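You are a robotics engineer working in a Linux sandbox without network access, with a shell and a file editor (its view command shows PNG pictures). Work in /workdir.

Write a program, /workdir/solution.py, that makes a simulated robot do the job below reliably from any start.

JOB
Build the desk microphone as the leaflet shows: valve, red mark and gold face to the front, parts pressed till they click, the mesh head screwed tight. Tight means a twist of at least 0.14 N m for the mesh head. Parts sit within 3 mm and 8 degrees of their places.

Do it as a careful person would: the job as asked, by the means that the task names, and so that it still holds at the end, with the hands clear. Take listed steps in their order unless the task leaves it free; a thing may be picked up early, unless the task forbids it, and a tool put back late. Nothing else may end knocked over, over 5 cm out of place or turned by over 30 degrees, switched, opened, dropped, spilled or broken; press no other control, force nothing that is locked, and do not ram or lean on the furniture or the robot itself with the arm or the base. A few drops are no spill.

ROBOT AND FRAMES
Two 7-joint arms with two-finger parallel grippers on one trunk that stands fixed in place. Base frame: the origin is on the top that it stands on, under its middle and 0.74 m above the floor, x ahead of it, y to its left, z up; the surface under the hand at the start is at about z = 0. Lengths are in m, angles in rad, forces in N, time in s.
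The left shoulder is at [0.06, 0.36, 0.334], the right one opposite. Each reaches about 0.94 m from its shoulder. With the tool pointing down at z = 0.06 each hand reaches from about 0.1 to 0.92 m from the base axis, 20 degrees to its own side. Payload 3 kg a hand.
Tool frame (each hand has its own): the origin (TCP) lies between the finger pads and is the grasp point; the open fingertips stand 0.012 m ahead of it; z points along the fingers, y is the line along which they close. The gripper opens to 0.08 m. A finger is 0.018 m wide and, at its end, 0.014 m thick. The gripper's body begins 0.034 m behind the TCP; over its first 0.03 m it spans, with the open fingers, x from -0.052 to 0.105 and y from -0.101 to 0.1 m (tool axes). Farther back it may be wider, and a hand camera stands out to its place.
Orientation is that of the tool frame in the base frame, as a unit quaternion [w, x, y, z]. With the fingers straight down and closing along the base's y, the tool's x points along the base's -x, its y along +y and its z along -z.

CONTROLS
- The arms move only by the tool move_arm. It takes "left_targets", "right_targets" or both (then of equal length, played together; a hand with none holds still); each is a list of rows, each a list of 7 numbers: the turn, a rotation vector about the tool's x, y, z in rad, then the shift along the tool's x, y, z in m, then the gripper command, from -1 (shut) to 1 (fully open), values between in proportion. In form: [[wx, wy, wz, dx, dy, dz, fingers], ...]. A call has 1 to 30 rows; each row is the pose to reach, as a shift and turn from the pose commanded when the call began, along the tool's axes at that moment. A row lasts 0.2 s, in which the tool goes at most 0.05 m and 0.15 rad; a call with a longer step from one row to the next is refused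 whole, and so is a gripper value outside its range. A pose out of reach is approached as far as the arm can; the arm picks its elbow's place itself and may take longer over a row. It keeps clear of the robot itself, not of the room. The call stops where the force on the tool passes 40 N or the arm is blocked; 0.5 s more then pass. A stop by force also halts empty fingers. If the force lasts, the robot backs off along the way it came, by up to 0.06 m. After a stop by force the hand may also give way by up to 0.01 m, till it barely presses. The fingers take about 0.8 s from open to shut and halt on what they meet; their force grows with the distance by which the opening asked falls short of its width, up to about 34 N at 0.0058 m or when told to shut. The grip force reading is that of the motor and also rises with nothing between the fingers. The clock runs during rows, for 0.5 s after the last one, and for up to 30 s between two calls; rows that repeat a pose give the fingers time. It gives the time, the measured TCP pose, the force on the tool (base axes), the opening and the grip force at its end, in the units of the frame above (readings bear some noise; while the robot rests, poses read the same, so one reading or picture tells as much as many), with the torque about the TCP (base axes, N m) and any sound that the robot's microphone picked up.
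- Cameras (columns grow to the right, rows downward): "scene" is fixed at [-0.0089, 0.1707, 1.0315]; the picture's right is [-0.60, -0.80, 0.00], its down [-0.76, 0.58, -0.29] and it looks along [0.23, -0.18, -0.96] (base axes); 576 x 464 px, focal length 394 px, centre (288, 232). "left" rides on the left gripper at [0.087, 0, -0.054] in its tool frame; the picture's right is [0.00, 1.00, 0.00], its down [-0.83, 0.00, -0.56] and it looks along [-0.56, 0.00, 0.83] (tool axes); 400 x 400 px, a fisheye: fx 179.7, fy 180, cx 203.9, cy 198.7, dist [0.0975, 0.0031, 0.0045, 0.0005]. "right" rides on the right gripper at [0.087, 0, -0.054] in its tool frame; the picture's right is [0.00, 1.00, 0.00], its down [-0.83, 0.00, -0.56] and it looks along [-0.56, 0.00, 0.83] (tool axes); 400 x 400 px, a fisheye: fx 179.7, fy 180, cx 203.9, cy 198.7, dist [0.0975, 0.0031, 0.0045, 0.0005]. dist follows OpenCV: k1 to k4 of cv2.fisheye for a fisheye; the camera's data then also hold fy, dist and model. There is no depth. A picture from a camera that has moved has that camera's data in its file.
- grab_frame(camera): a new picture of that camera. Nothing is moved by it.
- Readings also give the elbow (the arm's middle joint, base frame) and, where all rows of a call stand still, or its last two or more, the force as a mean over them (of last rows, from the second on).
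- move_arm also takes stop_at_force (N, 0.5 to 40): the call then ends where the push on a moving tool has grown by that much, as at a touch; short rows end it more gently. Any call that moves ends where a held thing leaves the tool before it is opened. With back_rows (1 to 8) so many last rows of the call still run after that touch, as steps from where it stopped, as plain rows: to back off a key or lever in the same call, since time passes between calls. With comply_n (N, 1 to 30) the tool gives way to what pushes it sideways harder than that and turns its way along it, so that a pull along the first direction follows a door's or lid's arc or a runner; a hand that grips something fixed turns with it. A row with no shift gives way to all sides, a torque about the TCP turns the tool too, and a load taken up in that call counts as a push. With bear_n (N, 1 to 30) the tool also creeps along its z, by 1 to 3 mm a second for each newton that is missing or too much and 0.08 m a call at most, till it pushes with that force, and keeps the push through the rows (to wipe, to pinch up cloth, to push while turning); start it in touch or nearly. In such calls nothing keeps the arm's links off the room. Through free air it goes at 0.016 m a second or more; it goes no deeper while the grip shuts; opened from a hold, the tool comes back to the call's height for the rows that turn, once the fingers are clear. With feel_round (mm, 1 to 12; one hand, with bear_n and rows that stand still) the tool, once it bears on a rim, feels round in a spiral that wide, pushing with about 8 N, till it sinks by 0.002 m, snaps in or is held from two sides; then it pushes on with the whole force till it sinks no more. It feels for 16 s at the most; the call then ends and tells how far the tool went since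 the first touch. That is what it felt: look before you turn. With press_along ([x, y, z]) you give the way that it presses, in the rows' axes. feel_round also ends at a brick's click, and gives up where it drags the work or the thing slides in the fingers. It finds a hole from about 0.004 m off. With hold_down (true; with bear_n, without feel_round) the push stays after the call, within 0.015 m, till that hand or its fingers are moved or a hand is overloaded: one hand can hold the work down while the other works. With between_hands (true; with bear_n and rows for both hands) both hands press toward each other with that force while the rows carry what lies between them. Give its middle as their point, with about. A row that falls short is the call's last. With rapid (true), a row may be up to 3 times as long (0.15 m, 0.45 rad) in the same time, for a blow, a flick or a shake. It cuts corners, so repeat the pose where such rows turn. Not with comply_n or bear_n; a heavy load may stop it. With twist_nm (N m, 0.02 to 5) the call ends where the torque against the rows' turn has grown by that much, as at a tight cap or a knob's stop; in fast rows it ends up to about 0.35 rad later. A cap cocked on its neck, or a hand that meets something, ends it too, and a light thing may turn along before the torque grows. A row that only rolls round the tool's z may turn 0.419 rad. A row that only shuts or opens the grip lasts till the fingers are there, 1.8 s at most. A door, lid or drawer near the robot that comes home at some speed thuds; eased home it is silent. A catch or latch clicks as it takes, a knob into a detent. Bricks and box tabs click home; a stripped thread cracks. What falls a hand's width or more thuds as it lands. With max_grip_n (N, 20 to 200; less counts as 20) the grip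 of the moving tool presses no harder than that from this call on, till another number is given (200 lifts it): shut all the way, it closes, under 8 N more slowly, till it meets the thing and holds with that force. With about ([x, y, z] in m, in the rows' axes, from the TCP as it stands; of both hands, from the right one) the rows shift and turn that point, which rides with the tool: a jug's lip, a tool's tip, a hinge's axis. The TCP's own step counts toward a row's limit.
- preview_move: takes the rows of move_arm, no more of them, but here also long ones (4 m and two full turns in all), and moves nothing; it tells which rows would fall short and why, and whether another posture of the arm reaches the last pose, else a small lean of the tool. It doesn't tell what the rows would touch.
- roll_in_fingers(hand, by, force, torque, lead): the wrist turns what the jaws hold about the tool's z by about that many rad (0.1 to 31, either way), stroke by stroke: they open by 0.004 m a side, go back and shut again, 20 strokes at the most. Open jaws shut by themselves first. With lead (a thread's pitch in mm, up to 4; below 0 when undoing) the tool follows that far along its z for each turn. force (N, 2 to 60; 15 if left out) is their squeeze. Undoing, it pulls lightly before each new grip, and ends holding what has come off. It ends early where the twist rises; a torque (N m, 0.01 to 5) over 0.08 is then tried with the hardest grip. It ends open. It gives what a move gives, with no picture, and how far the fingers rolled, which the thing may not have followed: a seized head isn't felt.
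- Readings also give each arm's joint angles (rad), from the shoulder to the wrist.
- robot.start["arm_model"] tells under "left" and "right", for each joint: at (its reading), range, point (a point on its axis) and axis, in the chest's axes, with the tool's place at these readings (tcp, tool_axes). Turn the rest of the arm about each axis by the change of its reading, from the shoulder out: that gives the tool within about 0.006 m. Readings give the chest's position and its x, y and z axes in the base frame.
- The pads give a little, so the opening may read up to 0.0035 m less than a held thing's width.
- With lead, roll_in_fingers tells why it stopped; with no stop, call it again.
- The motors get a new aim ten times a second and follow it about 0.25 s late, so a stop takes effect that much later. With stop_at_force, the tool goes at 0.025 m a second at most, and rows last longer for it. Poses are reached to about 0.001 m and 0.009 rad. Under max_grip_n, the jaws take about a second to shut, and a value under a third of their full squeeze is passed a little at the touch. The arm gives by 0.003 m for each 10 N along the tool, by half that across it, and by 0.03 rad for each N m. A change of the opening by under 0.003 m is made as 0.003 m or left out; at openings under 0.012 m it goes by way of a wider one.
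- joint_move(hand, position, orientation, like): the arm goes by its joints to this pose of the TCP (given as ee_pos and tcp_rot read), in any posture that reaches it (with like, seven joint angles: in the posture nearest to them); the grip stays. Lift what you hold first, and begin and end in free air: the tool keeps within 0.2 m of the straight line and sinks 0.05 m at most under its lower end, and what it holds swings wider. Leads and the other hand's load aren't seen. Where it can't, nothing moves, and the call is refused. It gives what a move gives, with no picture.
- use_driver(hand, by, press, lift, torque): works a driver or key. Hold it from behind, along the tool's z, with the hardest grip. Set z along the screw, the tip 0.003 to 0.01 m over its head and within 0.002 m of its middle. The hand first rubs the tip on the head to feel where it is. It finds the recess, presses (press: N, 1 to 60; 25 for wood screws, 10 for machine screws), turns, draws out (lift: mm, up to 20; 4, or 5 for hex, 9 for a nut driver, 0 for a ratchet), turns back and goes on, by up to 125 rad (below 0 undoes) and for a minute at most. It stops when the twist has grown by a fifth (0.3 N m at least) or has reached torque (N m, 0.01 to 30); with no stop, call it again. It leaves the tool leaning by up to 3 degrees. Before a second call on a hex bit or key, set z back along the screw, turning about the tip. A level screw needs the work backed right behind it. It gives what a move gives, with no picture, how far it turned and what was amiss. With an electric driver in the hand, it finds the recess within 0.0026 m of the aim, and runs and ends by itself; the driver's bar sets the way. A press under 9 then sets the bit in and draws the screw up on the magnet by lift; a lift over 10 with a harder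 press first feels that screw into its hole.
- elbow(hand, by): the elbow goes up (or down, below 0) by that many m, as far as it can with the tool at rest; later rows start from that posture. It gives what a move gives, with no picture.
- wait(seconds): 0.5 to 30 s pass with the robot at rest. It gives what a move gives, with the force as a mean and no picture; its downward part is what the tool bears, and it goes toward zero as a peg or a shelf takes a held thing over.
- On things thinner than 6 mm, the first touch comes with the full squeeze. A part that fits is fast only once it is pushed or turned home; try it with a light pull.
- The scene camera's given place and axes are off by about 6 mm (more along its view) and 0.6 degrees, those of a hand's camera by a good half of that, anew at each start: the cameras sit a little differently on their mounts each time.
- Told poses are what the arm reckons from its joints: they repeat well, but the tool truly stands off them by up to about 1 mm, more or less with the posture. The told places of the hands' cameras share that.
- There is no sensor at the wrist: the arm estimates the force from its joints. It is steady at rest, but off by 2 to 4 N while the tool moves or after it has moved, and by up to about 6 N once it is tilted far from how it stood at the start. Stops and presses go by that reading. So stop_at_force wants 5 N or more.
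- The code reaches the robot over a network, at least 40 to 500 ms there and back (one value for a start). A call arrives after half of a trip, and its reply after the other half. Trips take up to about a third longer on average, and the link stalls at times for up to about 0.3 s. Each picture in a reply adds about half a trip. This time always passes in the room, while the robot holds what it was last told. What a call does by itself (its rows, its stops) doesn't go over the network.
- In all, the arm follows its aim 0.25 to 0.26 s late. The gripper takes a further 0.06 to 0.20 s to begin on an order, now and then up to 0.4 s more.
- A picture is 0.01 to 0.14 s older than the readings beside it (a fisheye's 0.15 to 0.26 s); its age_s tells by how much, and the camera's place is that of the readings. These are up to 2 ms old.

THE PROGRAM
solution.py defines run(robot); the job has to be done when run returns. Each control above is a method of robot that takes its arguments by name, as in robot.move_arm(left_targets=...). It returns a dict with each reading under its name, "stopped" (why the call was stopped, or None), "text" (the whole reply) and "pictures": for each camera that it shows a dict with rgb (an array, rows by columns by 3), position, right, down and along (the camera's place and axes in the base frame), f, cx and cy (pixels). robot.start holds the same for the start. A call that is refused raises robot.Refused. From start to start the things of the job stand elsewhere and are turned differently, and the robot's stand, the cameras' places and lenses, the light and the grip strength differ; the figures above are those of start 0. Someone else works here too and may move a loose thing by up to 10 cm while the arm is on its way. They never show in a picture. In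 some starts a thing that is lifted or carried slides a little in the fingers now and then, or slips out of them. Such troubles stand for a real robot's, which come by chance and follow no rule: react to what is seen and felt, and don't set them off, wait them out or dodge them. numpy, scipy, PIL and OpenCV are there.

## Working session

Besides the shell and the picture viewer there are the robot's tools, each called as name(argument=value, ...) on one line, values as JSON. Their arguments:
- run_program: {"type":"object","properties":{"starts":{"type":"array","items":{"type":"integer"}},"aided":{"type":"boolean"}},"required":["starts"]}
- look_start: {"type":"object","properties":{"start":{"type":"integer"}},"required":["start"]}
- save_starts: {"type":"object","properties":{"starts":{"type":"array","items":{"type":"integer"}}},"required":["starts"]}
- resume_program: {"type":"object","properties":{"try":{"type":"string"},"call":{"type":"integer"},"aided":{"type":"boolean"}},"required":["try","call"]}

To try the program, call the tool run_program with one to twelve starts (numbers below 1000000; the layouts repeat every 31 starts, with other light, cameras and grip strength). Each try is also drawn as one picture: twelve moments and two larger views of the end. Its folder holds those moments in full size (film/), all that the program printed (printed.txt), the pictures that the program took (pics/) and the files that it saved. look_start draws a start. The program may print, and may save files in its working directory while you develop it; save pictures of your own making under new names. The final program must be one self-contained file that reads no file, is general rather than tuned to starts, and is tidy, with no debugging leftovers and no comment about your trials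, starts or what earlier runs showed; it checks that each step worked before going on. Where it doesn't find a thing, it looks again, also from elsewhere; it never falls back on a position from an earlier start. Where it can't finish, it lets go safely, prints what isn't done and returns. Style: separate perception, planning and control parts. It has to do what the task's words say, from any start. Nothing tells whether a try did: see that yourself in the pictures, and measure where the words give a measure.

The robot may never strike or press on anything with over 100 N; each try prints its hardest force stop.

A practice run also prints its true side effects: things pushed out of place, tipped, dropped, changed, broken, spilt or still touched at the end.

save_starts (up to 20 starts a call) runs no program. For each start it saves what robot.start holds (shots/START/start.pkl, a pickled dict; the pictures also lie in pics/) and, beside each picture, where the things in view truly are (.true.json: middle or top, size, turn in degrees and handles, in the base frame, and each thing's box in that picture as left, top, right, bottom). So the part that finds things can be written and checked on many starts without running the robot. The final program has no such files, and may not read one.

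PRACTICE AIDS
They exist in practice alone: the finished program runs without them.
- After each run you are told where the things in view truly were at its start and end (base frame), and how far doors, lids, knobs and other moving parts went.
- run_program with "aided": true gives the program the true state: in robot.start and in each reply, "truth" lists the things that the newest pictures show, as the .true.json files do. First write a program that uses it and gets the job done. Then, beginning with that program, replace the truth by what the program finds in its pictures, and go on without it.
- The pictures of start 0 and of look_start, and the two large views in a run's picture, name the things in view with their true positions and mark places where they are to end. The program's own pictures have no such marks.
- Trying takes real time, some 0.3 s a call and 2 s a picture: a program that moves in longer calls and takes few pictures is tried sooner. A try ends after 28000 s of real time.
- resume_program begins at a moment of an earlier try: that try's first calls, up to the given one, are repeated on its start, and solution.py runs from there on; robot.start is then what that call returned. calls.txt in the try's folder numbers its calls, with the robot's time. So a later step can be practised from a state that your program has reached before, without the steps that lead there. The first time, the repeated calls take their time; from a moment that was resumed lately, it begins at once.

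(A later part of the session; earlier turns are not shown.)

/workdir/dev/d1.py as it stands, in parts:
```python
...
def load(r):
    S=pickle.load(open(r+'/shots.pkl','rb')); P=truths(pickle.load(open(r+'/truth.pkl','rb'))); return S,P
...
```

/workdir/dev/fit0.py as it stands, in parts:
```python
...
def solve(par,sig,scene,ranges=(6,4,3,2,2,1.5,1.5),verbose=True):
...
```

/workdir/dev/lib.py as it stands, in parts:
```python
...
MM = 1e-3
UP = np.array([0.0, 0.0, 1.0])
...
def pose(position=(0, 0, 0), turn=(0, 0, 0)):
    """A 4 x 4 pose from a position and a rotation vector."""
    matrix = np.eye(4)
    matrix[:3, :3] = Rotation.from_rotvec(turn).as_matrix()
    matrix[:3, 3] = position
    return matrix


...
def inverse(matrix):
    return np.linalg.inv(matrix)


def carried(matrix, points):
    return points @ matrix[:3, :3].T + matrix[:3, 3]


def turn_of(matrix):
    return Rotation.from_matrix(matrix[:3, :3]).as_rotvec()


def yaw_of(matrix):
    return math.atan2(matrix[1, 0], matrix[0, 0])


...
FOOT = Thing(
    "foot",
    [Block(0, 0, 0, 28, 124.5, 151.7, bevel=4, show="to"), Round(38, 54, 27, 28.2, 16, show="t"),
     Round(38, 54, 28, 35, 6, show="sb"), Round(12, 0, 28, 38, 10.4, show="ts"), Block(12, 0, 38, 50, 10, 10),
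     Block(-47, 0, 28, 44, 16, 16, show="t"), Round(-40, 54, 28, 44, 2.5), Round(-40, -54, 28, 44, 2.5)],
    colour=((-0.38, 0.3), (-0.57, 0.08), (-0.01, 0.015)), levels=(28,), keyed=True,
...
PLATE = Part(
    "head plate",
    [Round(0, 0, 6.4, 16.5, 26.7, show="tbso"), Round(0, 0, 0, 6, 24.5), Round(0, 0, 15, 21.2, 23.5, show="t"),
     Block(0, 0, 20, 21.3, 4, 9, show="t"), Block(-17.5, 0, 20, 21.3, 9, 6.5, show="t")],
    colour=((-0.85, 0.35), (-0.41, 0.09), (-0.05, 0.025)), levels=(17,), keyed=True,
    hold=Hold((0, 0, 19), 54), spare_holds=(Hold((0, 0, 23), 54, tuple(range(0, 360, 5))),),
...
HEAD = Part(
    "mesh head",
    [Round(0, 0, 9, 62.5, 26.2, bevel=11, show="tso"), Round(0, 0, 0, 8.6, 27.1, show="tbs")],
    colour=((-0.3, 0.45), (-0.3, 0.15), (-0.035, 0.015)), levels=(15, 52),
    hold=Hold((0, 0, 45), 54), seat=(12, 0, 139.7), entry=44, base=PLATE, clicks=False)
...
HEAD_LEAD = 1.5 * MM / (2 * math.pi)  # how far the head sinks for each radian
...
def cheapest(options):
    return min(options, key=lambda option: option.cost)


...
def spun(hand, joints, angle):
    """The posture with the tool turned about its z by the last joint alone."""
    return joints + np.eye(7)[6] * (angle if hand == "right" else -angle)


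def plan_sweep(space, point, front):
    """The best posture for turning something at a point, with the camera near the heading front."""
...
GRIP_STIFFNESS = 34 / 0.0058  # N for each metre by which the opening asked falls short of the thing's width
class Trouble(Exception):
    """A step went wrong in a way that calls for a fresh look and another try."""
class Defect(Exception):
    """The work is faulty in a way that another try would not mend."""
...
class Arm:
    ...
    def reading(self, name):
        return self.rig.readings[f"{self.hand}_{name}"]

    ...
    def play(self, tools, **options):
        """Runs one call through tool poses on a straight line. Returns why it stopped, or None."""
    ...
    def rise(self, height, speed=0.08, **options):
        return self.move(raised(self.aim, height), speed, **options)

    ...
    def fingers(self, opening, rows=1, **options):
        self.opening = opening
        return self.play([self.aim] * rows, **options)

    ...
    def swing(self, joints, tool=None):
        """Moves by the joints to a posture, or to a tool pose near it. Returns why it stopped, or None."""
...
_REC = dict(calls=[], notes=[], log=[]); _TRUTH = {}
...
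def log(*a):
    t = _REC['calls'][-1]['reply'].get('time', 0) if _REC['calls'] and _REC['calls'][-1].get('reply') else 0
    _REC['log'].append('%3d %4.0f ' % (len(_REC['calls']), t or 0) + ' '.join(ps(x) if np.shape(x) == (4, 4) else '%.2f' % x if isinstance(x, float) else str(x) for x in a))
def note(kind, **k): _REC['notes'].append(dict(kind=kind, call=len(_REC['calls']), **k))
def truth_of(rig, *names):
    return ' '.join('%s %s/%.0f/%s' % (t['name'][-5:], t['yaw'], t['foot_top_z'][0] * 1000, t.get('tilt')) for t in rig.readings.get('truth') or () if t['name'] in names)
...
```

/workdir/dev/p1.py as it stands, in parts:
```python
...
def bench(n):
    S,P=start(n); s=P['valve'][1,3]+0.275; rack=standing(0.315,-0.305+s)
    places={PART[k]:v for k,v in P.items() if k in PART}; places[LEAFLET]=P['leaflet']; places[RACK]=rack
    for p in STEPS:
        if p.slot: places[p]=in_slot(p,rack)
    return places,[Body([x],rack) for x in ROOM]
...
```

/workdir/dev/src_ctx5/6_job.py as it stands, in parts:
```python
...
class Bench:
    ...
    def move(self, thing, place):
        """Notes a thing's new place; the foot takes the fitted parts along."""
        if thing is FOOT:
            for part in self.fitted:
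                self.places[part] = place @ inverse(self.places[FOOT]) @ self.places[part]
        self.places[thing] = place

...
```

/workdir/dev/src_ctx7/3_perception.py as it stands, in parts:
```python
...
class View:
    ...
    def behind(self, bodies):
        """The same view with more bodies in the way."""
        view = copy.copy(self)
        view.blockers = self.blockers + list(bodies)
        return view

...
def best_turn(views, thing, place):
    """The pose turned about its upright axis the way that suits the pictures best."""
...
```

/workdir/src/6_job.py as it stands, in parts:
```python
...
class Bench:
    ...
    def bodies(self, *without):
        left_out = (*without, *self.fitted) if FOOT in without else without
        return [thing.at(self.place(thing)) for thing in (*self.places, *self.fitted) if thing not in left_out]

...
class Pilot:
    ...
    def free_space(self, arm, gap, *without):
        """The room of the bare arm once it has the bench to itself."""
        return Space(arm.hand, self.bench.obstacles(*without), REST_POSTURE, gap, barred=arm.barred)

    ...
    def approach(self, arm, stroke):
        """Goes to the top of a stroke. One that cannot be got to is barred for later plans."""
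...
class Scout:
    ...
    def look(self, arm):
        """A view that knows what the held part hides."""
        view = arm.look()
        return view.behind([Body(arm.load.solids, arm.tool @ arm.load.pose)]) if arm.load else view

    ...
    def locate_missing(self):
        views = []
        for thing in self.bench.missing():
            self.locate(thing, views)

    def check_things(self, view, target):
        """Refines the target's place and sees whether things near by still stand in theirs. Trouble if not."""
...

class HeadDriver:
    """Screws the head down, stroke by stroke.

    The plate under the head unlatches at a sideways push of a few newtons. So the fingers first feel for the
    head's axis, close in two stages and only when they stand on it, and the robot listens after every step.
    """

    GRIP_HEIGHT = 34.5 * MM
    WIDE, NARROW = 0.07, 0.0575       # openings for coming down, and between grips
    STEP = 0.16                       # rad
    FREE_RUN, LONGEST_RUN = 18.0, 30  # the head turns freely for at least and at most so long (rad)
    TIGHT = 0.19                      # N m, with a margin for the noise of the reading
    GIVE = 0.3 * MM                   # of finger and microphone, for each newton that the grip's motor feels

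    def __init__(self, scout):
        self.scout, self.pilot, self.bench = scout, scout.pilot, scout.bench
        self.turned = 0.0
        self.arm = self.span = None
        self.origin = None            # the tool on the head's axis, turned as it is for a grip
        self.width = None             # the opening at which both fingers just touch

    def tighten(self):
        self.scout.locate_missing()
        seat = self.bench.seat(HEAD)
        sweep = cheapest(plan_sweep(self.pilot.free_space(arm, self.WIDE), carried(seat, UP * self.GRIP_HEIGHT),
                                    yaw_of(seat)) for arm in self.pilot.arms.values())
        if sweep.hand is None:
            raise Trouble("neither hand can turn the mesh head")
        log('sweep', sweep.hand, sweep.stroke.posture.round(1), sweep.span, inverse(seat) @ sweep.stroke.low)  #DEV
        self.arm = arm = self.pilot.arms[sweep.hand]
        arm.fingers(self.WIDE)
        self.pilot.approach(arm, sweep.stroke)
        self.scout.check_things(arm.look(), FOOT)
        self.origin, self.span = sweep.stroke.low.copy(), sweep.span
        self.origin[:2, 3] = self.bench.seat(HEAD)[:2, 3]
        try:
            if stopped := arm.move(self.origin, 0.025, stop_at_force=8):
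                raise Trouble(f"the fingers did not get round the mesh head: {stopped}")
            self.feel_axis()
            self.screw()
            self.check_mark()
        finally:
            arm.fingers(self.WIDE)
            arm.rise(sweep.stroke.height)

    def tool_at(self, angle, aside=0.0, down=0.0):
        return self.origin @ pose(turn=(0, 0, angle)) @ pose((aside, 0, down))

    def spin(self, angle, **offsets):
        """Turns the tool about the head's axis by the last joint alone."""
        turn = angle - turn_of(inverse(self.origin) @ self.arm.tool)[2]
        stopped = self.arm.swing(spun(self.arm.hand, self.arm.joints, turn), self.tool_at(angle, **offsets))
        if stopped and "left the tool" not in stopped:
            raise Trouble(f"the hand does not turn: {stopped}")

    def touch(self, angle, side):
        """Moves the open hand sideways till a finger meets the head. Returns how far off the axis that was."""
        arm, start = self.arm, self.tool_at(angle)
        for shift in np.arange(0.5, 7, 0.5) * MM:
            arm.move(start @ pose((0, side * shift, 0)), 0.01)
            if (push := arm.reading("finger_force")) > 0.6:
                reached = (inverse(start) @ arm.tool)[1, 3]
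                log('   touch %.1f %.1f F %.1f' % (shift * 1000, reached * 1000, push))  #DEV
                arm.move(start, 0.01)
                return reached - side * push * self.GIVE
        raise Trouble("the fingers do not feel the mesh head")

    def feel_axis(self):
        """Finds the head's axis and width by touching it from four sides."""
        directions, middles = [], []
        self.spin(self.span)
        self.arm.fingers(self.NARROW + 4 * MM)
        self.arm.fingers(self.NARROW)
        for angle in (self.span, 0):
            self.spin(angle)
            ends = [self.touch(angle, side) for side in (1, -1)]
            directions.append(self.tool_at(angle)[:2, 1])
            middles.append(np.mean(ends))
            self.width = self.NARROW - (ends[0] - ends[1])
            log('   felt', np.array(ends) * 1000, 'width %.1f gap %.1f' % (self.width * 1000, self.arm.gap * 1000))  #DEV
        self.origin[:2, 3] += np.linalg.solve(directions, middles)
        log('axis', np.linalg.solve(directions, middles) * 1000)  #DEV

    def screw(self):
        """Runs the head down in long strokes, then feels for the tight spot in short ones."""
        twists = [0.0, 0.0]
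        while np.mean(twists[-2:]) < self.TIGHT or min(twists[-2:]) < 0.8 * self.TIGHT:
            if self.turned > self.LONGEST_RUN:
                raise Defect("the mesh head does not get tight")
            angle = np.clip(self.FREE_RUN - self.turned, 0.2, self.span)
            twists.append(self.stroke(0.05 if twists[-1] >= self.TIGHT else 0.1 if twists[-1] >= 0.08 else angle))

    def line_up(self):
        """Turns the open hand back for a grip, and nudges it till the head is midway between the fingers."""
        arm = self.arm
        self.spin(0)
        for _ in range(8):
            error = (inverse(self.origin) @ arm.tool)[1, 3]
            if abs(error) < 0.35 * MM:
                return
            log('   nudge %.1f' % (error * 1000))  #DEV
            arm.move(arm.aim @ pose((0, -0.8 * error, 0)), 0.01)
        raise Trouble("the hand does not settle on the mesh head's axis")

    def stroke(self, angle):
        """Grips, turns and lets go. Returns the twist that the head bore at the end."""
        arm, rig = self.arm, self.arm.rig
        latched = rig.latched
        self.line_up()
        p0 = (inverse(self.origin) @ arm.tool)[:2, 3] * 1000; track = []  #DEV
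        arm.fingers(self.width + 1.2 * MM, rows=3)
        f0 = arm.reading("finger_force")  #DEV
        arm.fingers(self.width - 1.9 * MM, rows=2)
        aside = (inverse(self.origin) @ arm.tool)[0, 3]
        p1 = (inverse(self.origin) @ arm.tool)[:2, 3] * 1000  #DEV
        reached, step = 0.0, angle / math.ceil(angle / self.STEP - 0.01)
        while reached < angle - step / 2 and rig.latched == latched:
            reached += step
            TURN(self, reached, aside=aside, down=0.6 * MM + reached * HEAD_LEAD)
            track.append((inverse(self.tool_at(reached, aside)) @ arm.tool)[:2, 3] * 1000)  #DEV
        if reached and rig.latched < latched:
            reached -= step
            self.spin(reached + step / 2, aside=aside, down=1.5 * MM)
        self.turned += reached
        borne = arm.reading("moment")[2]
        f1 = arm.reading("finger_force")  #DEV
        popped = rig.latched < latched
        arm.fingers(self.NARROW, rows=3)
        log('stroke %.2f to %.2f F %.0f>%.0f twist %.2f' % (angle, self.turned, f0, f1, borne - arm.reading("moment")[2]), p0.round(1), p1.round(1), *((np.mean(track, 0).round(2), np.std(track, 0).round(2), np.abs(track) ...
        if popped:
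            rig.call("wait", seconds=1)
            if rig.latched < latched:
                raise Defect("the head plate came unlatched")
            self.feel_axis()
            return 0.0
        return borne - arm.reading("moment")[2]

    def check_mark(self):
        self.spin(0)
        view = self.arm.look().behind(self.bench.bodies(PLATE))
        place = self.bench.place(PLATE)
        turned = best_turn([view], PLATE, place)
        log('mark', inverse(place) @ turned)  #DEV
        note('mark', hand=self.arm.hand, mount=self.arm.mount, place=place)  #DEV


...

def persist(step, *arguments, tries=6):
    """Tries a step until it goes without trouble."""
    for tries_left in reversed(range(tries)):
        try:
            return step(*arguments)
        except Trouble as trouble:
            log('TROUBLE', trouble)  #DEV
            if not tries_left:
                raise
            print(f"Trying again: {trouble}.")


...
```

```bash
cd /workdir; python - <<'EOF'
p='src/6_job.py'; s=open(p).read()
a=s.index('class HeadDriver:'); b=s.index('def persist(')
new='''class HeadDriver:
    """Screws the head down, stroke by stroke.

    The plate under the head unlatches at a sideways push of a few newtons. So the fingers first feel for the
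    head's axis, close in two stages and only when they stand on it, and the robot listens after every step.
    """

    GRIP_HEIGHT = 34.5 * MM
    WIDE, NARROW = 0.07, 0.0575       # openings for coming down, and between grips
    GRIP_FORCE = 11                   # the fingers slip before the foot turns (N)
    GIVE = 0.15 * MM                  # of finger and microphone, for each newton that the grip's motor feels
    STEP = 0.16                       # rad
    FREE_RUN, LONGEST_RUN = 18.2, 30  # the head turns freely for at least and at most so long (rad)
    TIGHT = 0.19                      # N m, with a margin for the noise of the reading

    def __init__(self, scout):
        self.scout, self.pilot, self.bench = scout, scout.pilot, scout.bench
        self.turned = 0.0
        self.arm = self.span = self.latched = None
        self.origin = None            # the tool on the head's axis, turned as it is for a grip
        self.width = None             # the opening at which both fingers just touch

    def tighten(self):
        self.scout.locate_missing()
        seat = self.bench.seat(HEAD)
        sweep = cheapest(plan_sweep(self.pilot.free_space(arm, self.WIDE), carried(seat, UP * self.GRIP_HEIGHT),
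                                    yaw_of(seat)) for arm in self.pilot.arms.values())
        if sweep.hand is None:
            raise Trouble("neither hand can turn the mesh head")
        log('sweep', sweep.hand, sweep.stroke.posture.round(1), sweep.span, inverse(seat) @ sweep.stroke.low)  #DEV
        self.arm = arm = self.pilot.arms[sweep.hand]
        arm.fingers(self.WIDE)
        self.pilot.approach(arm, sweep.stroke)
        self.scout.check_things(arm.look(), FOOT)
        self.origin, self.span, self.latched = sweep.stroke.low.copy(), sweep.span, arm.rig.latched
        self.origin[:2, 3] = self.bench.seat(HEAD)[:2, 3]
        try:
            if stopped := arm.move(self.origin, 0.025, stop_at_force=8):
                raise Trouble(f"the fingers did not get round the mesh head: {stopped}")
            self.feel_axis()
            self.screw()
            self.check_mark()
        finally:
            arm.fingers(self.WIDE)
            arm.rise(sweep.stroke.height)

    @property
    def popped(self):
        return self.arm.rig.latched < self.latched

    @property
    def off_axis(self):
        """Where the tool stands from the head's axis, along and across its fingers as they are turned for a grip."""
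        return (inverse(self.origin) @ self.arm.tool)[:2, 3]

    def tool_at(self, angle, along=0.0, down=0.0):
        return self.origin @ pose(turn=(0, 0, angle)) @ pose((along, 0, down))

    def spin(self, angle, **offsets):
        """Turns the tool about the head's axis by the last joint alone."""
        turn = angle - turn_of(inverse(self.origin) @ self.arm.tool)[2]
        stopped = self.arm.swing(spun(self.arm.hand, self.arm.joints, turn), self.tool_at(angle, **offsets))
        if stopped and "left the tool" not in stopped:
            raise Trouble(f"the hand does not turn: {stopped}")

    def touch(self, angle, side):
        """Moves the open hand sideways till a finger meets the head. Returns how far off the axis that was."""
        arm, start = self.arm, self.tool_at(angle)
        for shift in np.arange(0.7, 7, 0.35) * MM:
            arm.move(start @ pose((0, side * shift, 0)), 0.01)
            if (push := arm.reading("finger_force")) > 0.55:
                reached = (inverse(start) @ arm.tool)[1, 3]
                note('touch', shift=shift, reached=reached, push=push)  #DEV
                arm.move(start, 0.01)
                return reached - side * push * self.GIVE
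        raise Trouble("the fingers do not feel the mesh head")

    def feel_axis(self):
        """Finds the head's axis and width by touching it from four sides."""
        directions, middles, plays = [], [], []
        self.arm.fingers(self.NARROW + 4 * MM)
        self.arm.fingers(self.NARROW)
        for angle in (self.span, 0):
            self.spin(angle)
            ends = [self.touch(angle, side) for side in (1, -1)]
            directions.append(self.tool_at(angle)[:2, 1])
            middles.append(np.mean(ends))
            plays.append(ends[0] - ends[1])
        log('axis', np.linalg.solve(directions, middles) * 1000, 'plays', np.array(plays) * 1000, [n['push'] for n in _REC['notes'] if n['kind'] == 'touch'][-4:])  #DEV
        if abs(plays[0] - plays[1]) > 1.5 * MM or not 1.5 * MM < np.mean(plays) < 7 * MM:
            raise Trouble("the fingers' touches on the mesh head do not agree")
        self.origin[:2, 3] += np.linalg.solve(directions, middles)
        self.width = self.NARROW - np.mean(plays) - 0.6 * MM
        self.relatch()

    def line_up(self):
        """Turns the open hand back for a grip, and shakes its joints loose till it stands midway round the head."""
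        self.spin(0)
        for tolerance in np.linspace(0.35, 0.7, 12) * MM:
            if abs(error := self.off_axis[1]) < tolerance:
                return
            note('nudge', error=error)  #DEV
            aim = self.arm.aim @ pose((0, -0.3 * error, 0))
            self.arm.play([aim @ pose(turn=(0, 0, turn)) for turn in (0.06, 0.12, 0.06, 0)])
        raise Trouble("the hand does not settle on the mesh head's axis")

    def grip(self):
        self.line_up()
        self.arm.fingers(self.width + 1.1 * MM, rows=3)
        self.arm.fingers(self.width - self.GRIP_FORCE / GRIP_STIFFNESS - 0.1 * MM, rows=2)
        excess = self.arm.reading("finger_force") - self.GRIP_FORCE
        self.width += 0.3 * np.clip(excess, -4, 4) / GRIP_STIFFNESS

    def relatch(self):
        """A plate that has come unlatched takes again when it is set straight and let go."""
        for _ in range(3):
            if self.popped:
                self.grip()
                self.spin(0, down=2 * MM)
                self.arm.fingers(self.NARROW, rows=8)
        if self.popped:
            raise Defect("the head plate came unlatched")

    def screw(self):
        """Runs the head down in long strokes, then feels for the tight spot in short ones."""
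        twists = [0.0, 0.0]
        while np.mean(twists[-2:]) < self.TIGHT or min(twists[-2:]) < 0.8 * self.TIGHT:
            if self.turned > self.LONGEST_RUN:
                raise Defect("the mesh head does not get tight")
            angle = 0.1 if twists[-1] >= 0.09 else np.clip(self.FREE_RUN - self.turned, 0.2, self.span)
            twists.append(self.stroke(angle))

    def stroke(self, angle):
        """Grips, turns and lets go. Returns the twist that the head bore at the end."""
        arm = self.arm
        self.grip()
        along = self.off_axis[0]
        p0 = self.off_axis * 1000; track = [np.zeros(2)]  #DEV
        reached, step = 0.0, angle / math.ceil(angle / self.STEP - 0.01)
        while reached < angle - step / 2 and not self.popped:
            reached += step
            self.spin(reached, along=along, down=0.6 * MM + reached * HEAD_LEAD)
            track.append((inverse(self.tool_at(reached, along)) @ arm.tool)[:2, 3] * 1000)  #DEV
        if (popped := self.popped) and reached:
            reached -= step / 2
            self.spin(reached, along=along, down=2 * MM)
        self.turned += reached
        borne = arm.reading("moment")[2]
        f1 = arm.reading("finger_force")  #DEV
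        arm.fingers(self.NARROW, rows=3)
        note('stroke', angle=angle, turned=self.turned, F=f1, twist=borne - arm.reading("moment")[2], p0=p0, track=np.abs(track).max(), truth=truth_of(arm.rig, 'mesh head', 'head plate', 'microphone foot'))  #DEV
        if popped:
            self.relatch()
            self.feel_axis()
            return 0.0
        return borne - arm.reading("moment")[2]

    def check_mark(self):
        self.spin(0)
        view = self.arm.look().behind(self.bench.bodies(PLATE))
        place = self.bench.place(PLATE)
        turned = best_turn([view], PLATE, place)
        S = [n for n in _REC['notes'] if n['kind'] == 'stroke']; log('strokes', len(S), 'nudges', sum(n['kind'] == 'nudge' for n in _REC['notes']), 'max off %.1f' % max(n['track'] for n in S), ' '.join('%.1f:%.0fN:%.0f' % (n['turned'], n['F'], n['twist'] * 100) for n in S[-8:]), S[-1]['truth'])  #DEV
        log('mark', inverse(place) @ turned)  #DEV
        note('mark', hand=self.arm.hand, mount=self.arm.mount, place=place)  #DEV


'''
s=s[:a]+new+s[b:]
open(p,'w').write(s)
EOF
cat src/3_perception.py
```

```text
# ======================================================================================
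# Perception
# ======================================================================================

GRID_STEP = 3 * MM
BENCH_GRID = np.dstack(np.meshgrid(np.arange(0, 0.72, GRID_STEP), np.arange(-0.62, 0.46, GRID_STEP), [0], indexing="ij"))


class View:
    """A picture and its camera. mount takes the camera's told pose to its true one."""

    def __init__(self, picture, mount=np.eye(4), blockers=()):
        axes = np.column_stack([picture["right"], picture["down"], picture["along"]])
        self.pose = pose(picture["position"], Rotation.from_matrix(axes).as_rotvec()) @ mount
        self.picture, self.mount, self.blockers = picture, mount, list(blockers)
        self.focal = np.array([picture["f"], picture.get("fy", picture["f"])])
        self.centre = np.array([picture["cx"], picture["cy"]])
        self.lens = np.array(picture["dist"]) if picture.get("model") == "fisheye" else None
        self.rgb = np.asarray(picture["rgb"], np.float32) / 255
        self.tones = cv2.GaussianBlur(np.sqrt(self.rgb + 0.01) * 255, (0, 0), 0.7)

    @property
    def eye(self):
        return self.pose[:3, 3]

    def behind(self, bodies):
        """The same view with more bodies in the way."""
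        view = copy.copy(self)
        view.blockers = self.blockers + list(bodies)
        return view

    def remounted(self, correction):
        return View(self.picture, self.mount @ correction, self.blockers)

    @cached_property
    def colours(self):
        """Light, warmth and greenness of each pixel, less those of the bench."""
        red, green, blue = cv2.split(np.log(cv2.GaussianBlur(self.rgb, (0, 0), 0.8) + 0.03))
        colours = cv2.merge([(red + green + blue) / 3, red - blue, green - (red + blue) / 2])
        pixels = self.project(BENCH_GRID[40:150:4, 80:320:4].reshape(-1, 3))
        bench = sample(colours, pixels[self.covers(pixels)][None])[0]
        return colours - np.median(bench[bench[:, 1] >= np.median(bench[:, 1])], 0)

    @cached_property
    def bench_weights(self):
        """How much the view counts at each point of the bench's grid."""
        coarse = BENCH_GRID[2::4, 2::4] + UP * 0.03
        seen = self.sees(coarse.reshape(-1, 3)).reshape(coarse.shape[:2])
        return cv2.resize(seen / length(coarse - self.eye) ** 2, BENCH_GRID.shape[1::-1])

    def likeness(self, colour):
        """For each pixel, the chance that it shows this colour rather than the bench or anything else."""
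        def density(colour):
            mean, spread = np.array(colour, np.float32).T
            return np.exp(-0.5 * (((self.colours - mean) / spread) ** 2).sum(-1)) / spread.prod()
        own = density(colour)
        return own / (own + density(BENCH_COLOUR) + 10)

    def project(self, points, camera=None):
        camera = self.pose if camera is None else camera
        local = (points - camera[:3, 3]) @ camera[:3, :3]
        if self.lens is None:
            return self.centre + self.focal * local[..., :2] / np.maximum(local[..., 2:], 1e-6)
        radius = length(local[..., :2]) + 1e-12
        angle = np.arctan2(radius, local[..., 2])
        bent = angle * (1 + np.polyval([*self.lens[::-1], 0], angle ** 2))
        return self.centre + self.focal * local[..., :2] * (bent / radius)[..., None]

    def covers(self, pixels):
        size = np.array(self.rgb.shape[1::-1])
        inside = ((pixels > 3) & (pixels < size - 4)).all(-1)
        return inside if self.lens is None else inside & (length(pixels - self.centre) < 205)

    def sees(self, points, own=()):
        """Which points are in the picture, clear of the blockers and not behind the bodies they lie on."""
        seen = self.covers(self.project(points))
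        for body, grow in [(body, 1.5 * MM) for body in self.blockers] + [(body, -0.15 * MM) for body in own]:
            seen &= ~body.hides(points, self.eye, grow)
        return seen

    def outline(self, body, spacing=4):
        """The body's visible edges, a point every few pixels: points and directions in its own frame."""
        eye = carried(inverse(body.pose), self.eye)
        edges = [solid.edges(eye, spacing * length(eye - solid.pose[:3, 3]) / self.focal[0])
                 for solid in body.solids if solid.show]
        points, directions = (np.vstack(column) for column in zip(*edges))
        seen = self.sees(carried(body.pose, points), [body])
        return points[seen], directions[seen]

    def normals(self, points, directions):
        along = unit(self.project(points + 0.1 * MM * directions) - self.project(points))
        return np.stack([-along[..., 1], along[..., 0]], -1)

    def nearest_edges(self, pixels, normals, reach):
        """The strongest edge within reach of each pixel along its normal, and a weight for it."""
        steps = np.arange(-reach - 1, reach + 1.01, 0.25)
        lines = pixels[:, None] + normals[:, None] * steps[:, None]
        aside = normals[:, None, ::-1] * (1, -1)
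        tones = sum(sample(self.tones, lines + k * aside, cv2.INTER_CUBIC) for k in (-1, 0, 1)) / 3
        slope, steps = length(tones[:, 4:] - tones[:, :-4]), steps[3:-3]
        before, here, after = slope[:, :-2], slope[:, 1:-1], slope[:, 2:]
        merit = np.where((here >= before) & (here > after), here * np.exp(-(steps / reach) ** 2), 0)
        best = np.arange(len(pixels)), merit.argmax(1)
        curvature = np.minimum(before[best] - 2 * here[best] + after[best], -1e-6)
        offset = steps[best[1]] + np.clip(0.125 * (before[best] - after[best]) / curvature, -0.25, 0.25)
        return pixels + normals * offset[:, None], np.clip((here[best] - 3) / 9, 0, 1) * (merit[best] > 0)


def sample(image, pixels, method=cv2.INTER_LINEAR):
    """The image's values at a two-dimensional array of pixels."""
    return cv2.remap(image, pixels.astype(np.float32), None, method, borderMode=cv2.BORDER_REPLICATE)


@dataclass
class Fit:
    pose: np.ndarray
    mount: np.ndarray   # further correction of the camera's pose
    support: float      # share of the visible edge points that the pictures bear out
    count: int          # number of visible edge points


def freedom(x=0.0, y=0.0, z=0.0, roll=0.0, pitch=0.0, yaw=0.0, axes=np.eye(4)):
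    """How far a pose may well be off: one row for each way in which it may shift or turn."""
    rows = np.diag([x, y, z, roll, pitch, yaw]) @ np.kron(np.eye(2), axes[:3, :3].T)
    return rows[rows.any(1)]


def fit(views, body, free, mount_free=freedom(), reaches=(4, 3, 2, 1.5, 1.5), marks=()):
    """Moves a body, and the camera on its mount, until the body's edges meet those in the views.

    marks are further pairs of a view and a body in it whose place is known.
    """
    amounts = np.zeros(len(free) + len(mount_free))

    def arranged(amounts):
        mount = amounts[len(free):] @ mount_free
        return nudged(body.pose, amounts[:len(free)] @ free), pose(mount[:3], mount[3:])

    def misfit(amounts):
        place, mount = arranged(amounts)
        return np.concatenate([
            ((view.project(carried(place if shape is body else shape.pose, points), view.pose @ mount) - found)
             * normals).sum(1) for view, shape, points, found, normals, _ in matches])

    for reach in reaches:
        (place, mount), matches = arranged(amounts), []
        for view, shape in [(view, body) for view in views] + list(marks):
            seen_as = view.pose @ inverse(view.pose @ mount) @ (place if shape is body else shape.pose)
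            points, directions = view.outline(Body(shape.solids, seen_as))
            if len(points):
                outer = carried(seen_as, points)
                normals = view.normals(outer, directions @ seen_as[:3, :3].T)
                found, weights = view.nearest_edges(view.project(outer), normals, reach)
                matches.append((view, shape, points, found, normals, weights))
        if not matches:
            return Fit(body.pose, np.eye(4), 0.0, 0)
        errors, weights = misfit(amounts), np.concatenate([match[-1] for match in matches])
        slopes = np.column_stack([(misfit(amounts + step) - errors) / 0.01 for step in 0.01 * np.eye(len(amounts))])
        change = np.zeros_like(amounts)
        for _ in range(8):
            trust = weights / (1 + ((errors + slopes @ change) / (0.3 * reach)) ** 2)
            change = -np.linalg.solve(slopes.T @ (slopes * trust[:, None]) + np.eye(len(amounts)),
                                      slopes.T @ (trust * errors) + amounts)
        amounts = amounts + change
    borne_out = (np.abs(misfit(amounts)) < 0.9) * np.minimum(2 * weights, 1)
    return Fit(*arranged(amounts), float(borne_out.sum() / (len(weights) + 5)), len(weights))


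def fit_mount(views, foot, pads):
    """Fits the foot and the camera's mount together, to views from several sides and the finger pads in them."""
    free, loose = freedom(4 * MM, 4 * MM, yaw=0.03), freedom(4 * MM, 4 * MM, 4 * MM, 0.007, 0.007, 0.007)
    mount = np.eye(4)
    for solids, reaches, known in ((FOOT.solids[:1], (12, 8, 6, 4, 3), []), (FOOT.solids, (3, 2, 1.5, 1.5), []),
                                   (FOOT.solids, (4, 3, 2, 1.5, 1.5), pads)):
        marks = [(View(view.picture, view.mount @ mount), body) for view, body in zip(views, known)]
        found = fit([view.remounted(mount) for view in views], Body(solids, foot), free, loose, reaches, marks)
        foot, mount = found.pose, mount @ found.mount
    return replace(found, mount=mount)


def colour_map(views, thing):
    """Over the bench's grid, how much the views show of a thing's colour at its levels."""
    total, weights = np.zeros(BENCH_GRID.shape[:2]), np.ones(BENCH_GRID.shape[:2])
    for view in views:
        likeness = view.likeness(thing.colour)
        for level in thing.levels:
            total += view.bench_weights * sample(likeness, view.project(BENCH_GRID + UP * level * MM))
            weights += view.bench_weights
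    return total / weights


def plan_filter(thing, yaw):
    """A filter for colour maps: the mean over the thing's plan less that over a band around it."""
    plan = thing.solids[0]
    count = int((length(plan.extent) + length(plan.pose[:2, 3])) / GRID_STEP) + 5
    steps = np.arange(-count, count + 1) * GRID_STEP
    points = np.dstack(np.meshgrid(steps, steps, [plan.pose[2, 3]], indexing="ij"))
    distance = Body([plan], standing(0, 0, yaw)).distance(points)
    inside, band = distance < 1 * MM, (distance > 3 * MM) & (distance < 12 * MM)
    return inside / inside.sum() - band / band.sum()


def colour_peaks(views, thing, others, count):
    """The likeliest places of a standing thing by its colour, clear of the other bodies: (score, pose)."""
    picture, yaws = colour_map(views, thing), np.radians(thing.yaws)
    scores = np.array([cv2.filter2D(picture, -1, plan_filter(thing, yaw)) for yaw in yaws])
    best = scores.max(0)
    rows, columns = np.nonzero((best == cv2.dilate(best, np.ones((7, 7)))) & (best > 0.05))
    peaks = sorted(((best[i, j], standing(*BENCH_GRID[i, j, :2], yaws[scores[:, i, j].argmax()]))
                    for i, j in zip(rows, columns)), key=lambda peak: -peak[0])
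    room = 0.5 * thing.solids[0].extent[:2].min()
    return [(score, place) for score, place in peaks[:40]
            if all(body.distance(place[:3, 3] + UP * 8 * MM) > room for body in others)][:count]


def nearest_views(views, body, count=4):
    middle = np.mean(body.bounds(), 0)
    seeing = [view for view in views if view.sees(middle[None])[0]] or views
    return sorted(seeing, key=lambda view: length(view.eye - middle))[:count]


def marked_turn(views, place):
    """The plate's pose turned to where its red marks show, or None if they do not."""
    yaws = np.radians(np.arange(0, 360, 2))
    marks = np.vstack([carried(place @ standing(0, 0, yaw), RED_MARKS) for yaw in yaws])
    total, seen = np.zeros(len(marks)), np.zeros(len(marks))
    for view in views:
        visible = view.sees(marks, [PLATE.at(place)])
        redness = sample(view.colours, view.project(marks)[None])[0] @ (0, 1, -2)
        total, seen = total + visible * np.maximum(redness, 0), seen + visible
    redness = (total / np.maximum(seen, 1)).reshape(len(yaws), -1).sum(1)
    log('   redness', float(redness.max()))  #DEV
    if redness.max() < 0.8:
        return None
    peak = yaws[np.convolve(np.tile(redness, 3), np.ones(9), "same")[len(yaws):-len(yaws)].argmax()]
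    offsets = wrapped(yaws - peak)
    weights = np.maximum(redness - 0.4 * redness.max(), 0) * (np.abs(offsets) < 0.4)
    return place @ standing(0, 0, peak + weights @ offsets / (weights.sum() + 1e-9))


def best_turn(views, thing, place):
    """The pose turned about its upright axis the way that suits the pictures best."""
    if thing is PLATE:
        return place if (turned := marked_turn(views, place)) is None else turned
    fits = [fit(views, thing.at(place @ standing(0, 0, yaw)), freedom(2 * MM, 2 * MM, yaw=0.1), reaches=(3, 2))
            for yaw in np.radians(np.arange(0, 360, thing.turn_step))]
    return max(fits, key=lambda found: found.support).pose


def settled(views, thing, place):
    """The fit of a thing that stands roughly at a place, turned any way."""
    views, free = nearest_views(views, thing.at(place)), freedom(5 * MM, 5 * MM, yaw=0.05 * thing.keyed)
    unturned = Body(thing.solids[:2] if thing is FRAME else thing.solids, place)
    place = fit(views, unturned, free, reaches=(8, 6, 4, 3)).pose
    return fit(views, thing.at(best_turn(views, thing, place)), free, reaches=(3, 2, 1.5))


def fit_held(view, load, tool):
    """The fit of a held body, in the tool's frame. It may have slid down the pads or turned between them."""
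    solids = [solid.moved(load.pose) for solid in load.solids]
    best = fit([view], Body(solids, tool), freedom(1 * MM, 0.3 * MM, 0.7 * MM, 0.002, 0.008, 0.002, axes=tool))
    loose = freedom(3 * MM, 0.3 * MM, 3 * MM, 0.002, 0.05, 0.002, axes=tool)
    slid = max((fit([view], Body(solids, raised(tool, -drop) @ pose(turn=(0, turn, 0))), loose)
                for drop in (0, 4 * MM, 8 * MM) for turn in (0, 0.1, -0.1)), key=lambda found: found.support)
    log('   held', inverse(tool) @ best.pose, best.support, best.count, 'slid', inverse(tool) @ slid.pose, slid.support)  #DEV
    best.pose = inverse(tool) @ best.pose @ load.pose
    return best


def in_slot(part, rack):
    return rack @ pose(np.array(part.slot) * MM)


def search_rack(views, others):
    """Finds the rack by the green board in it. Returns the best fit of the two with the screen, or None."""
    solids = list(RACK.solids)
    for part in (BOARD, CAPSULE, SCREEN):
        solids += [solid.moved(in_slot(part, np.eye(4))) for solid in part.solids]
    places = [standing(*(place[:2, 3] - np.array(BOARD.slot[:2]) * MM))
              for _, place in colour_peaks(views, BOARD, others, 4)]
    fits = [fit(views, Body(solids, place), freedom(8 * MM, 8 * MM, yaw=0.003), reaches=(8, 6, 4, 3, 2))
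            for place in places]
    return max(fits, key=lambda found: found.support, default=None)


def search(views, thing, others):
    """Looks for a thing standing anywhere on the bench. Returns the best fit, or None."""
    peaks = colour_peaks(views, thing, others, 5)
    fits = [(settled(views, thing, place), score) for score, place in peaks if score > 0.45 * peaks[0][0]]
    for found, score in fits: found.colour = score  #DEV
    return max(fits, key=lambda pair: pair[0].support + 0.5 * pair[1])[0] if fits else None
```

```bash
cd /workdir; dev/L 045_start101 130 | grep -v -E "touch|bear|TRUE|gripped|at grip|before|base|after|redness|heard: snap" | cut -d' ' -f2- | sed -n '1,200p' | tail -75
```

```text
0 ----- fit the frame
0 plan frame left cost 2.17 pitch -20 [1. 0.1 0.4 2.5 0.6 0.6 1.] slack 4
0 check frame [97.3 -83. 0.] [0. 0. 6.6] 0.81 147
0 check frame [96.8 -82.9 0.] [0. 0. 7.] 0.82 196
0 held [0.2 -0.5 0.1] [0. -0.1 0.] 0.78 173 slid [0.2 -0.5 0.9] [0. -0.9 0.] 0.81
0 check foot [304.6 -25.3 0.] [0. 0. -5.7] 0.95 98
0 held [0.2 -0.6 -0.2] [0. -0.2 0.] 0.76 174 slid [0.5 -0.6 0.1] [0. -0.8 0.] 0.79
0 check foot [304.7 -25.4 0.] [0. 0. -5.7] 0.95 95
194 ~ move_arm STOP 7 (left hand): 
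0 ----- fit the green board
0 plan green board left cost 3.55 pitch -10 [1.2 0.5 -0.1 2. -0. 0.8 -0.4] slack 4
0 racked [314.3 -160.1 8.] [0. 3.2 -0.4] 0.82 36
0 racked [314.4 -160.1 8.] [0. 3.7 -0.4] 0.90 48
0 held [0.2 -0.4 -0.1] [0. 0. -0.] 0.66 27 slid [1.7 -0.4 -2.2] [0. 5.5 -0.] 0.74
0 check foot [304.5 -24.6 0.] [0. 0. -5.8] 0.92 100
0 held [0.1 -0.2 -0.1] [0. -0. -0.] 0.81 27 slid [1.7 -0.2 0.2] [0. -4.4 -0.] 0.85
0 check foot [304.8 -24.7 0.] [0. 0. -5.8] 0.94 101
233 ~ move_arm STOP 3 (left hand): 
234 borne 59.0 [-1.0, 4.5, 9.0] [0.019 -1.085]
238 ~ move_arm STOP 2 (left hand): 
239 borne 58.5 [0.3, 0.2, 6.7] [-0.381 0.815]
248 ~ move_arm STOP 6 (left hand): 
0 ----- fit the glass valve
0 plan glass valve left cost 3.41 pitch 0 [1.1 0.6 0.1 1.9 -0.1 0.7 0.7] slack 4
0 racked [314.1 -225.7 15.] [-0. -0. -0.4] 0.63 47
0 racked [313.7 -224.9 15.] [-0. -0.1 -0.4] 0.67 62
0 held [0.4 -0.2 0.2] [0. -0. 0.] 0.78 36 slid [2.6 -0.2 -0.8] [0. -4.3 0.] 0.81
0 check foot [304.7 -25. 0.] [0. 0. -5.9] 0.93 82
0 held [0.4 -0.2 -0.1] [0. 0. 0.] 0.73 36 slid [0.9 -0.2 -0.4] [0. -0.4 0.] 0.73
0 check foot [304.7 -25. 0.] [0. 0. -5.9] 0.94 88
285 ~ move_arm STOP 4 (left hand): 
286 borne 2.0 [-3.4, 4.3, 9.2] [-0.378 -0.097]
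0 ----- fit the body sleeve
0 plan body sleeve right cost 3.22 pitch 10 [1.1 0.8 0.1 1.4 0. 0.7 -0.4] slack 4
0 check body sleeve [344.9 339.7 0.] [0. 0. 0.1] 0.63 169
0 check body sleeve [344.7 340.6 0.] [0. 0. 0.1] 0.63 220
320 ~ joint_move stop: stopped (right hand): the held thing left the tool; the commanded pose is now the measured
320 TROUBLE the right arm did not get through: stopped (right hand): the held thing left the tool; the commanded pose is now 
0 search body sleeve [573.3 387.1 0.] [0. 0. -0.] 0.32 0.14
0 search body sleeve [26.4 80.5 0.] [0. 0. -0.] 0.35 0.10
0 search body sleeve [399.6 -79.6 0.] [0. 0. 0.] 0.46 0.20
0 search body sleeve [401.4 -81.2 0.] [0. 0. 0.] 0.39 0.10
0 search body sleeve [549.6 385.5 0.] [0. 0. 0.] 0.29 0.12
0 search body sleeve [-14.9 -256.9 0.] [0. 0. -0.] 0.41 0.14
0 search body sleeve [549.6 385.5 0.] [0. 0. 0.] 0.29 0.12
0 search body sleeve [709.5 77.2 0.] [0. 0. -0.] 0.44 0.16
0 search body sleeve [709.5 77.2 0.] [0. 0. -0.] 0.44 0.16
0 search body sleeve [711.1 68.9 0.] [0. 0. -0.] 0.32 0.11
0 search body sleeve [711.1 68.9 0.] [0. 0. -0.] 0.32 0.11
0 TROUBLE the body sleeve is not to be seen
0 search body sleeve [572.7 385.9 0.] [0. 0. 0.] 0.30 0.16
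0 search body sleeve [24.9 81.1 0.] [0. 0. 0.] 0.36 0.11
0 search body sleeve [400.1 -79.5 0.] [0. 0. 0.] 0.45 0.24
0 search body sleeve [402.6 -81.3 0.] [0. 0. 0.] 0.38 0.12
0 search body sleeve [550. 384.1 0.] [0. 0. -0.] 0.31 0.11
0 search body sleeve [23.8 -186.8 0.] [0. 0. 0.] 0.36 0.13
0 search body sleeve [550. 384.1 0.] [0. 0. -0.] 0.31 0.11
0 search body sleeve [581. 113.9 0.] [0. 0. 0.] 0.36 0.17
0 search body sleeve [581. 113.9 0.] [0. 0. 0.] 0.36 0.17
0 search body sleeve [711.4 68. 0.] [0. 0. -0.] 0.31 0.12
0 search body sleeve [711.4 68. 0.] [0. 0. -0.] 0.31 0.12
0 TROUBLE the body sleeve is not to be seen
0 search body sleeve [424.2 460.5 0.] [0. 0. 0.] 0.35 0.07
0 search body sleeve [424.2 460.5 0.] [0. 0. 0.] 0.35 0.07
0 search body sleeve [27. 81.5 0.] [0. 0. -0.] 0.30 0.11
0 search body sleeve [27. 81.5 0.] [0. 0. -0.] 0.30 0.11
0 search body sleeve [54.7 -33.9 0.] [0. 0. 0.] 0.19 0.25
0 search body sleeve [-14.3 -255.9 0.] [0. 0. -0.] 0.38 0.15
0 search body sleeve [390.8 -1.7 0.] [0. 0. 0.] 0.39 0.11
0 search body sleeve [580.2 112.1 0.] [0. 0. -0.] 0.61 0.20
0 TROUBLE neither hand can get at the body sleeve
0 TROUBLE neither hand can get at the body sleeve
0 TROUBLE neither hand can get at the body sleeve
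0 GAVE UP neither hand can get at the body sleeve
593 real 439 s, cpu 48 s
```

```bash
cd /workdir; python - <<'EOF'
import pickle,numpy as np
R=pickle.load(open('runs/045_start101/rec.pkl','rb'))
for i in range(311,326):
    c=R['calls'][i]; r=c.get('reply',{})
    t=[x for x in r.get('truth') or () if 'sleeve' in x['name']]
    print(i+1,c['name'],r.get('time'),r.get('right_ee_pos'),r.get('right_finger_gap'),r.get('right_finger_force'),r.get('heard'),[(x['centre'],x.get('tilt')) for x in t])
print(R['calls'][319]['reply']['text'][:400])
print([ (x['name'],x['centre'],x.get('tilt')) for x in R['calls'][-1]['reply']['truth'] if 'sleeve' in x['name'] or 'leaf' in x['name'] or 'head' in x['name'] or 'knob' in x['name']])
EOF
cat runs/045_start101/printed.txt | head; ls runs/045_start101
```

```text
312 wait 434.4 [0.0249, 0.098, 0.1642] 0.0 27.6 None [([0.408, 0.274, 0.035], 0)]
313 grab_frame None None None None None [([0.408, 0.274, 0.035], 0)]
314 joint_move 436.1 [0.0256, 0.0988, 0.2045] 0.0 27.6 None [([0.408, 0.274, 0.035], 0)]
315 joint_move 437.8 [0.2293, 0.0566, 0.1338] 0.0 27.5 None [([0.408, 0.274, 0.035], 0)]
316 joint_move 440.2 [0.4362, -0.029, 0.2403] 0.0 27.6 None [([0.408, 0.274, 0.035], 0)]
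317 joint_move 442.9 [0.5127, -0.4122, 0.6632] 0.0 27.6 None [([0.408, 0.274, 0.035], 0)]
318 joint_move 445.4 [0.5131, -0.4117, 0.663] 0.0 27.8 None [([0.408, 0.274, 0.035], 0)]
319 joint_move 447.8 [0.5131, -0.4118, 0.6631] 0.0 27.8 None [([0.408, 0.274, 0.035], 0)]
320 wait 448.9 [0.5131, -0.4118, 0.663] 0.0 27.6 None [([0.408, 0.274, 0.035], 0)]
321 grab_frame None None None None None [([0.408, 0.274, 0.035], 0)]
322 joint_move 451.6 [0.5132, -0.4118, 0.6631] 0.0 27.7 None [([0.408, 0.274, 0.035], 0)]
323 wait 452.7 [0.5131, -0.4118, 0.663] 0.0 27.5 None [([0.408, 0.274, 0.035], 0)]
324 grab_frame None None None None None [([0.408, 0.274, 0.035], 0)]
325 joint_move 457.7 [0.5131, -0.4118, 0.663] 0.0 27.7 None [([0.408, 0.274, 0.035], 0)]
326 wait 458.8 [0.5131, -0.4118, 0.663] 0.0 27.6 None [([0.408, 0.274, 0.035], 0)]
time: 448.9
left_ee_pos: [0.1954, -0.0396, 0.1591]
left_tcp_rot: [0.0, 0.001, 1.0, -0.001]
left_wrist_force: [-0.3, -0.4, 0.0]
left_mean force: [-0.23, -0.22, 0.13]
left_moment: [0.2, -0.14, 0.07]
left_finger_gap: 0.0289
left_finger_force: 0.0
left_joint angles: [1.405, -0.052, -0.164, 2.656, -0.016, 0.534, 1.253]
left_elbow: [0.084, 0.298, 0.6541]
right_ee_pos: [0.5131, -0.4118, 0.663]
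right_tcp_
[('body sleeve', [0.408, 0.274, 0.035], 0), ('head plate', [0.126, -0.238, 0.011], 0), ('mesh head', [0.205, 0.225, 0.032], 0), ('cream knob', [0.327, 0.215, 0.009], 0), ('cream knob', [0.402, 0.279, 0.009], 0)]
Trying again: no longer in its place: transformer can.
Trying again: no longer in its place: transformer can.
Trying again: the right arm did not get through: stopped (right hand): the held thing left the tool; the commanded pose is now the measured one.
Trying again: the body sleeve is not to be seen.
Trying again: the body sleeve is not to be seen.
Trying again: neither hand can get at the body sleeve.
Trying again: neither hand can get at the body sleeve.
Stopped: neither hand can get at the body sleeve. Not done: fit the body sleeve, fit the head plate, fit the gold capsule, fit the mesh head, screw the mesh head tight, fit the left knob, fit the right knob, fit the pop screen.
calls.txt
film
film.png
log.txt
pics
printed.txt
rec.pkl
solution.py
```

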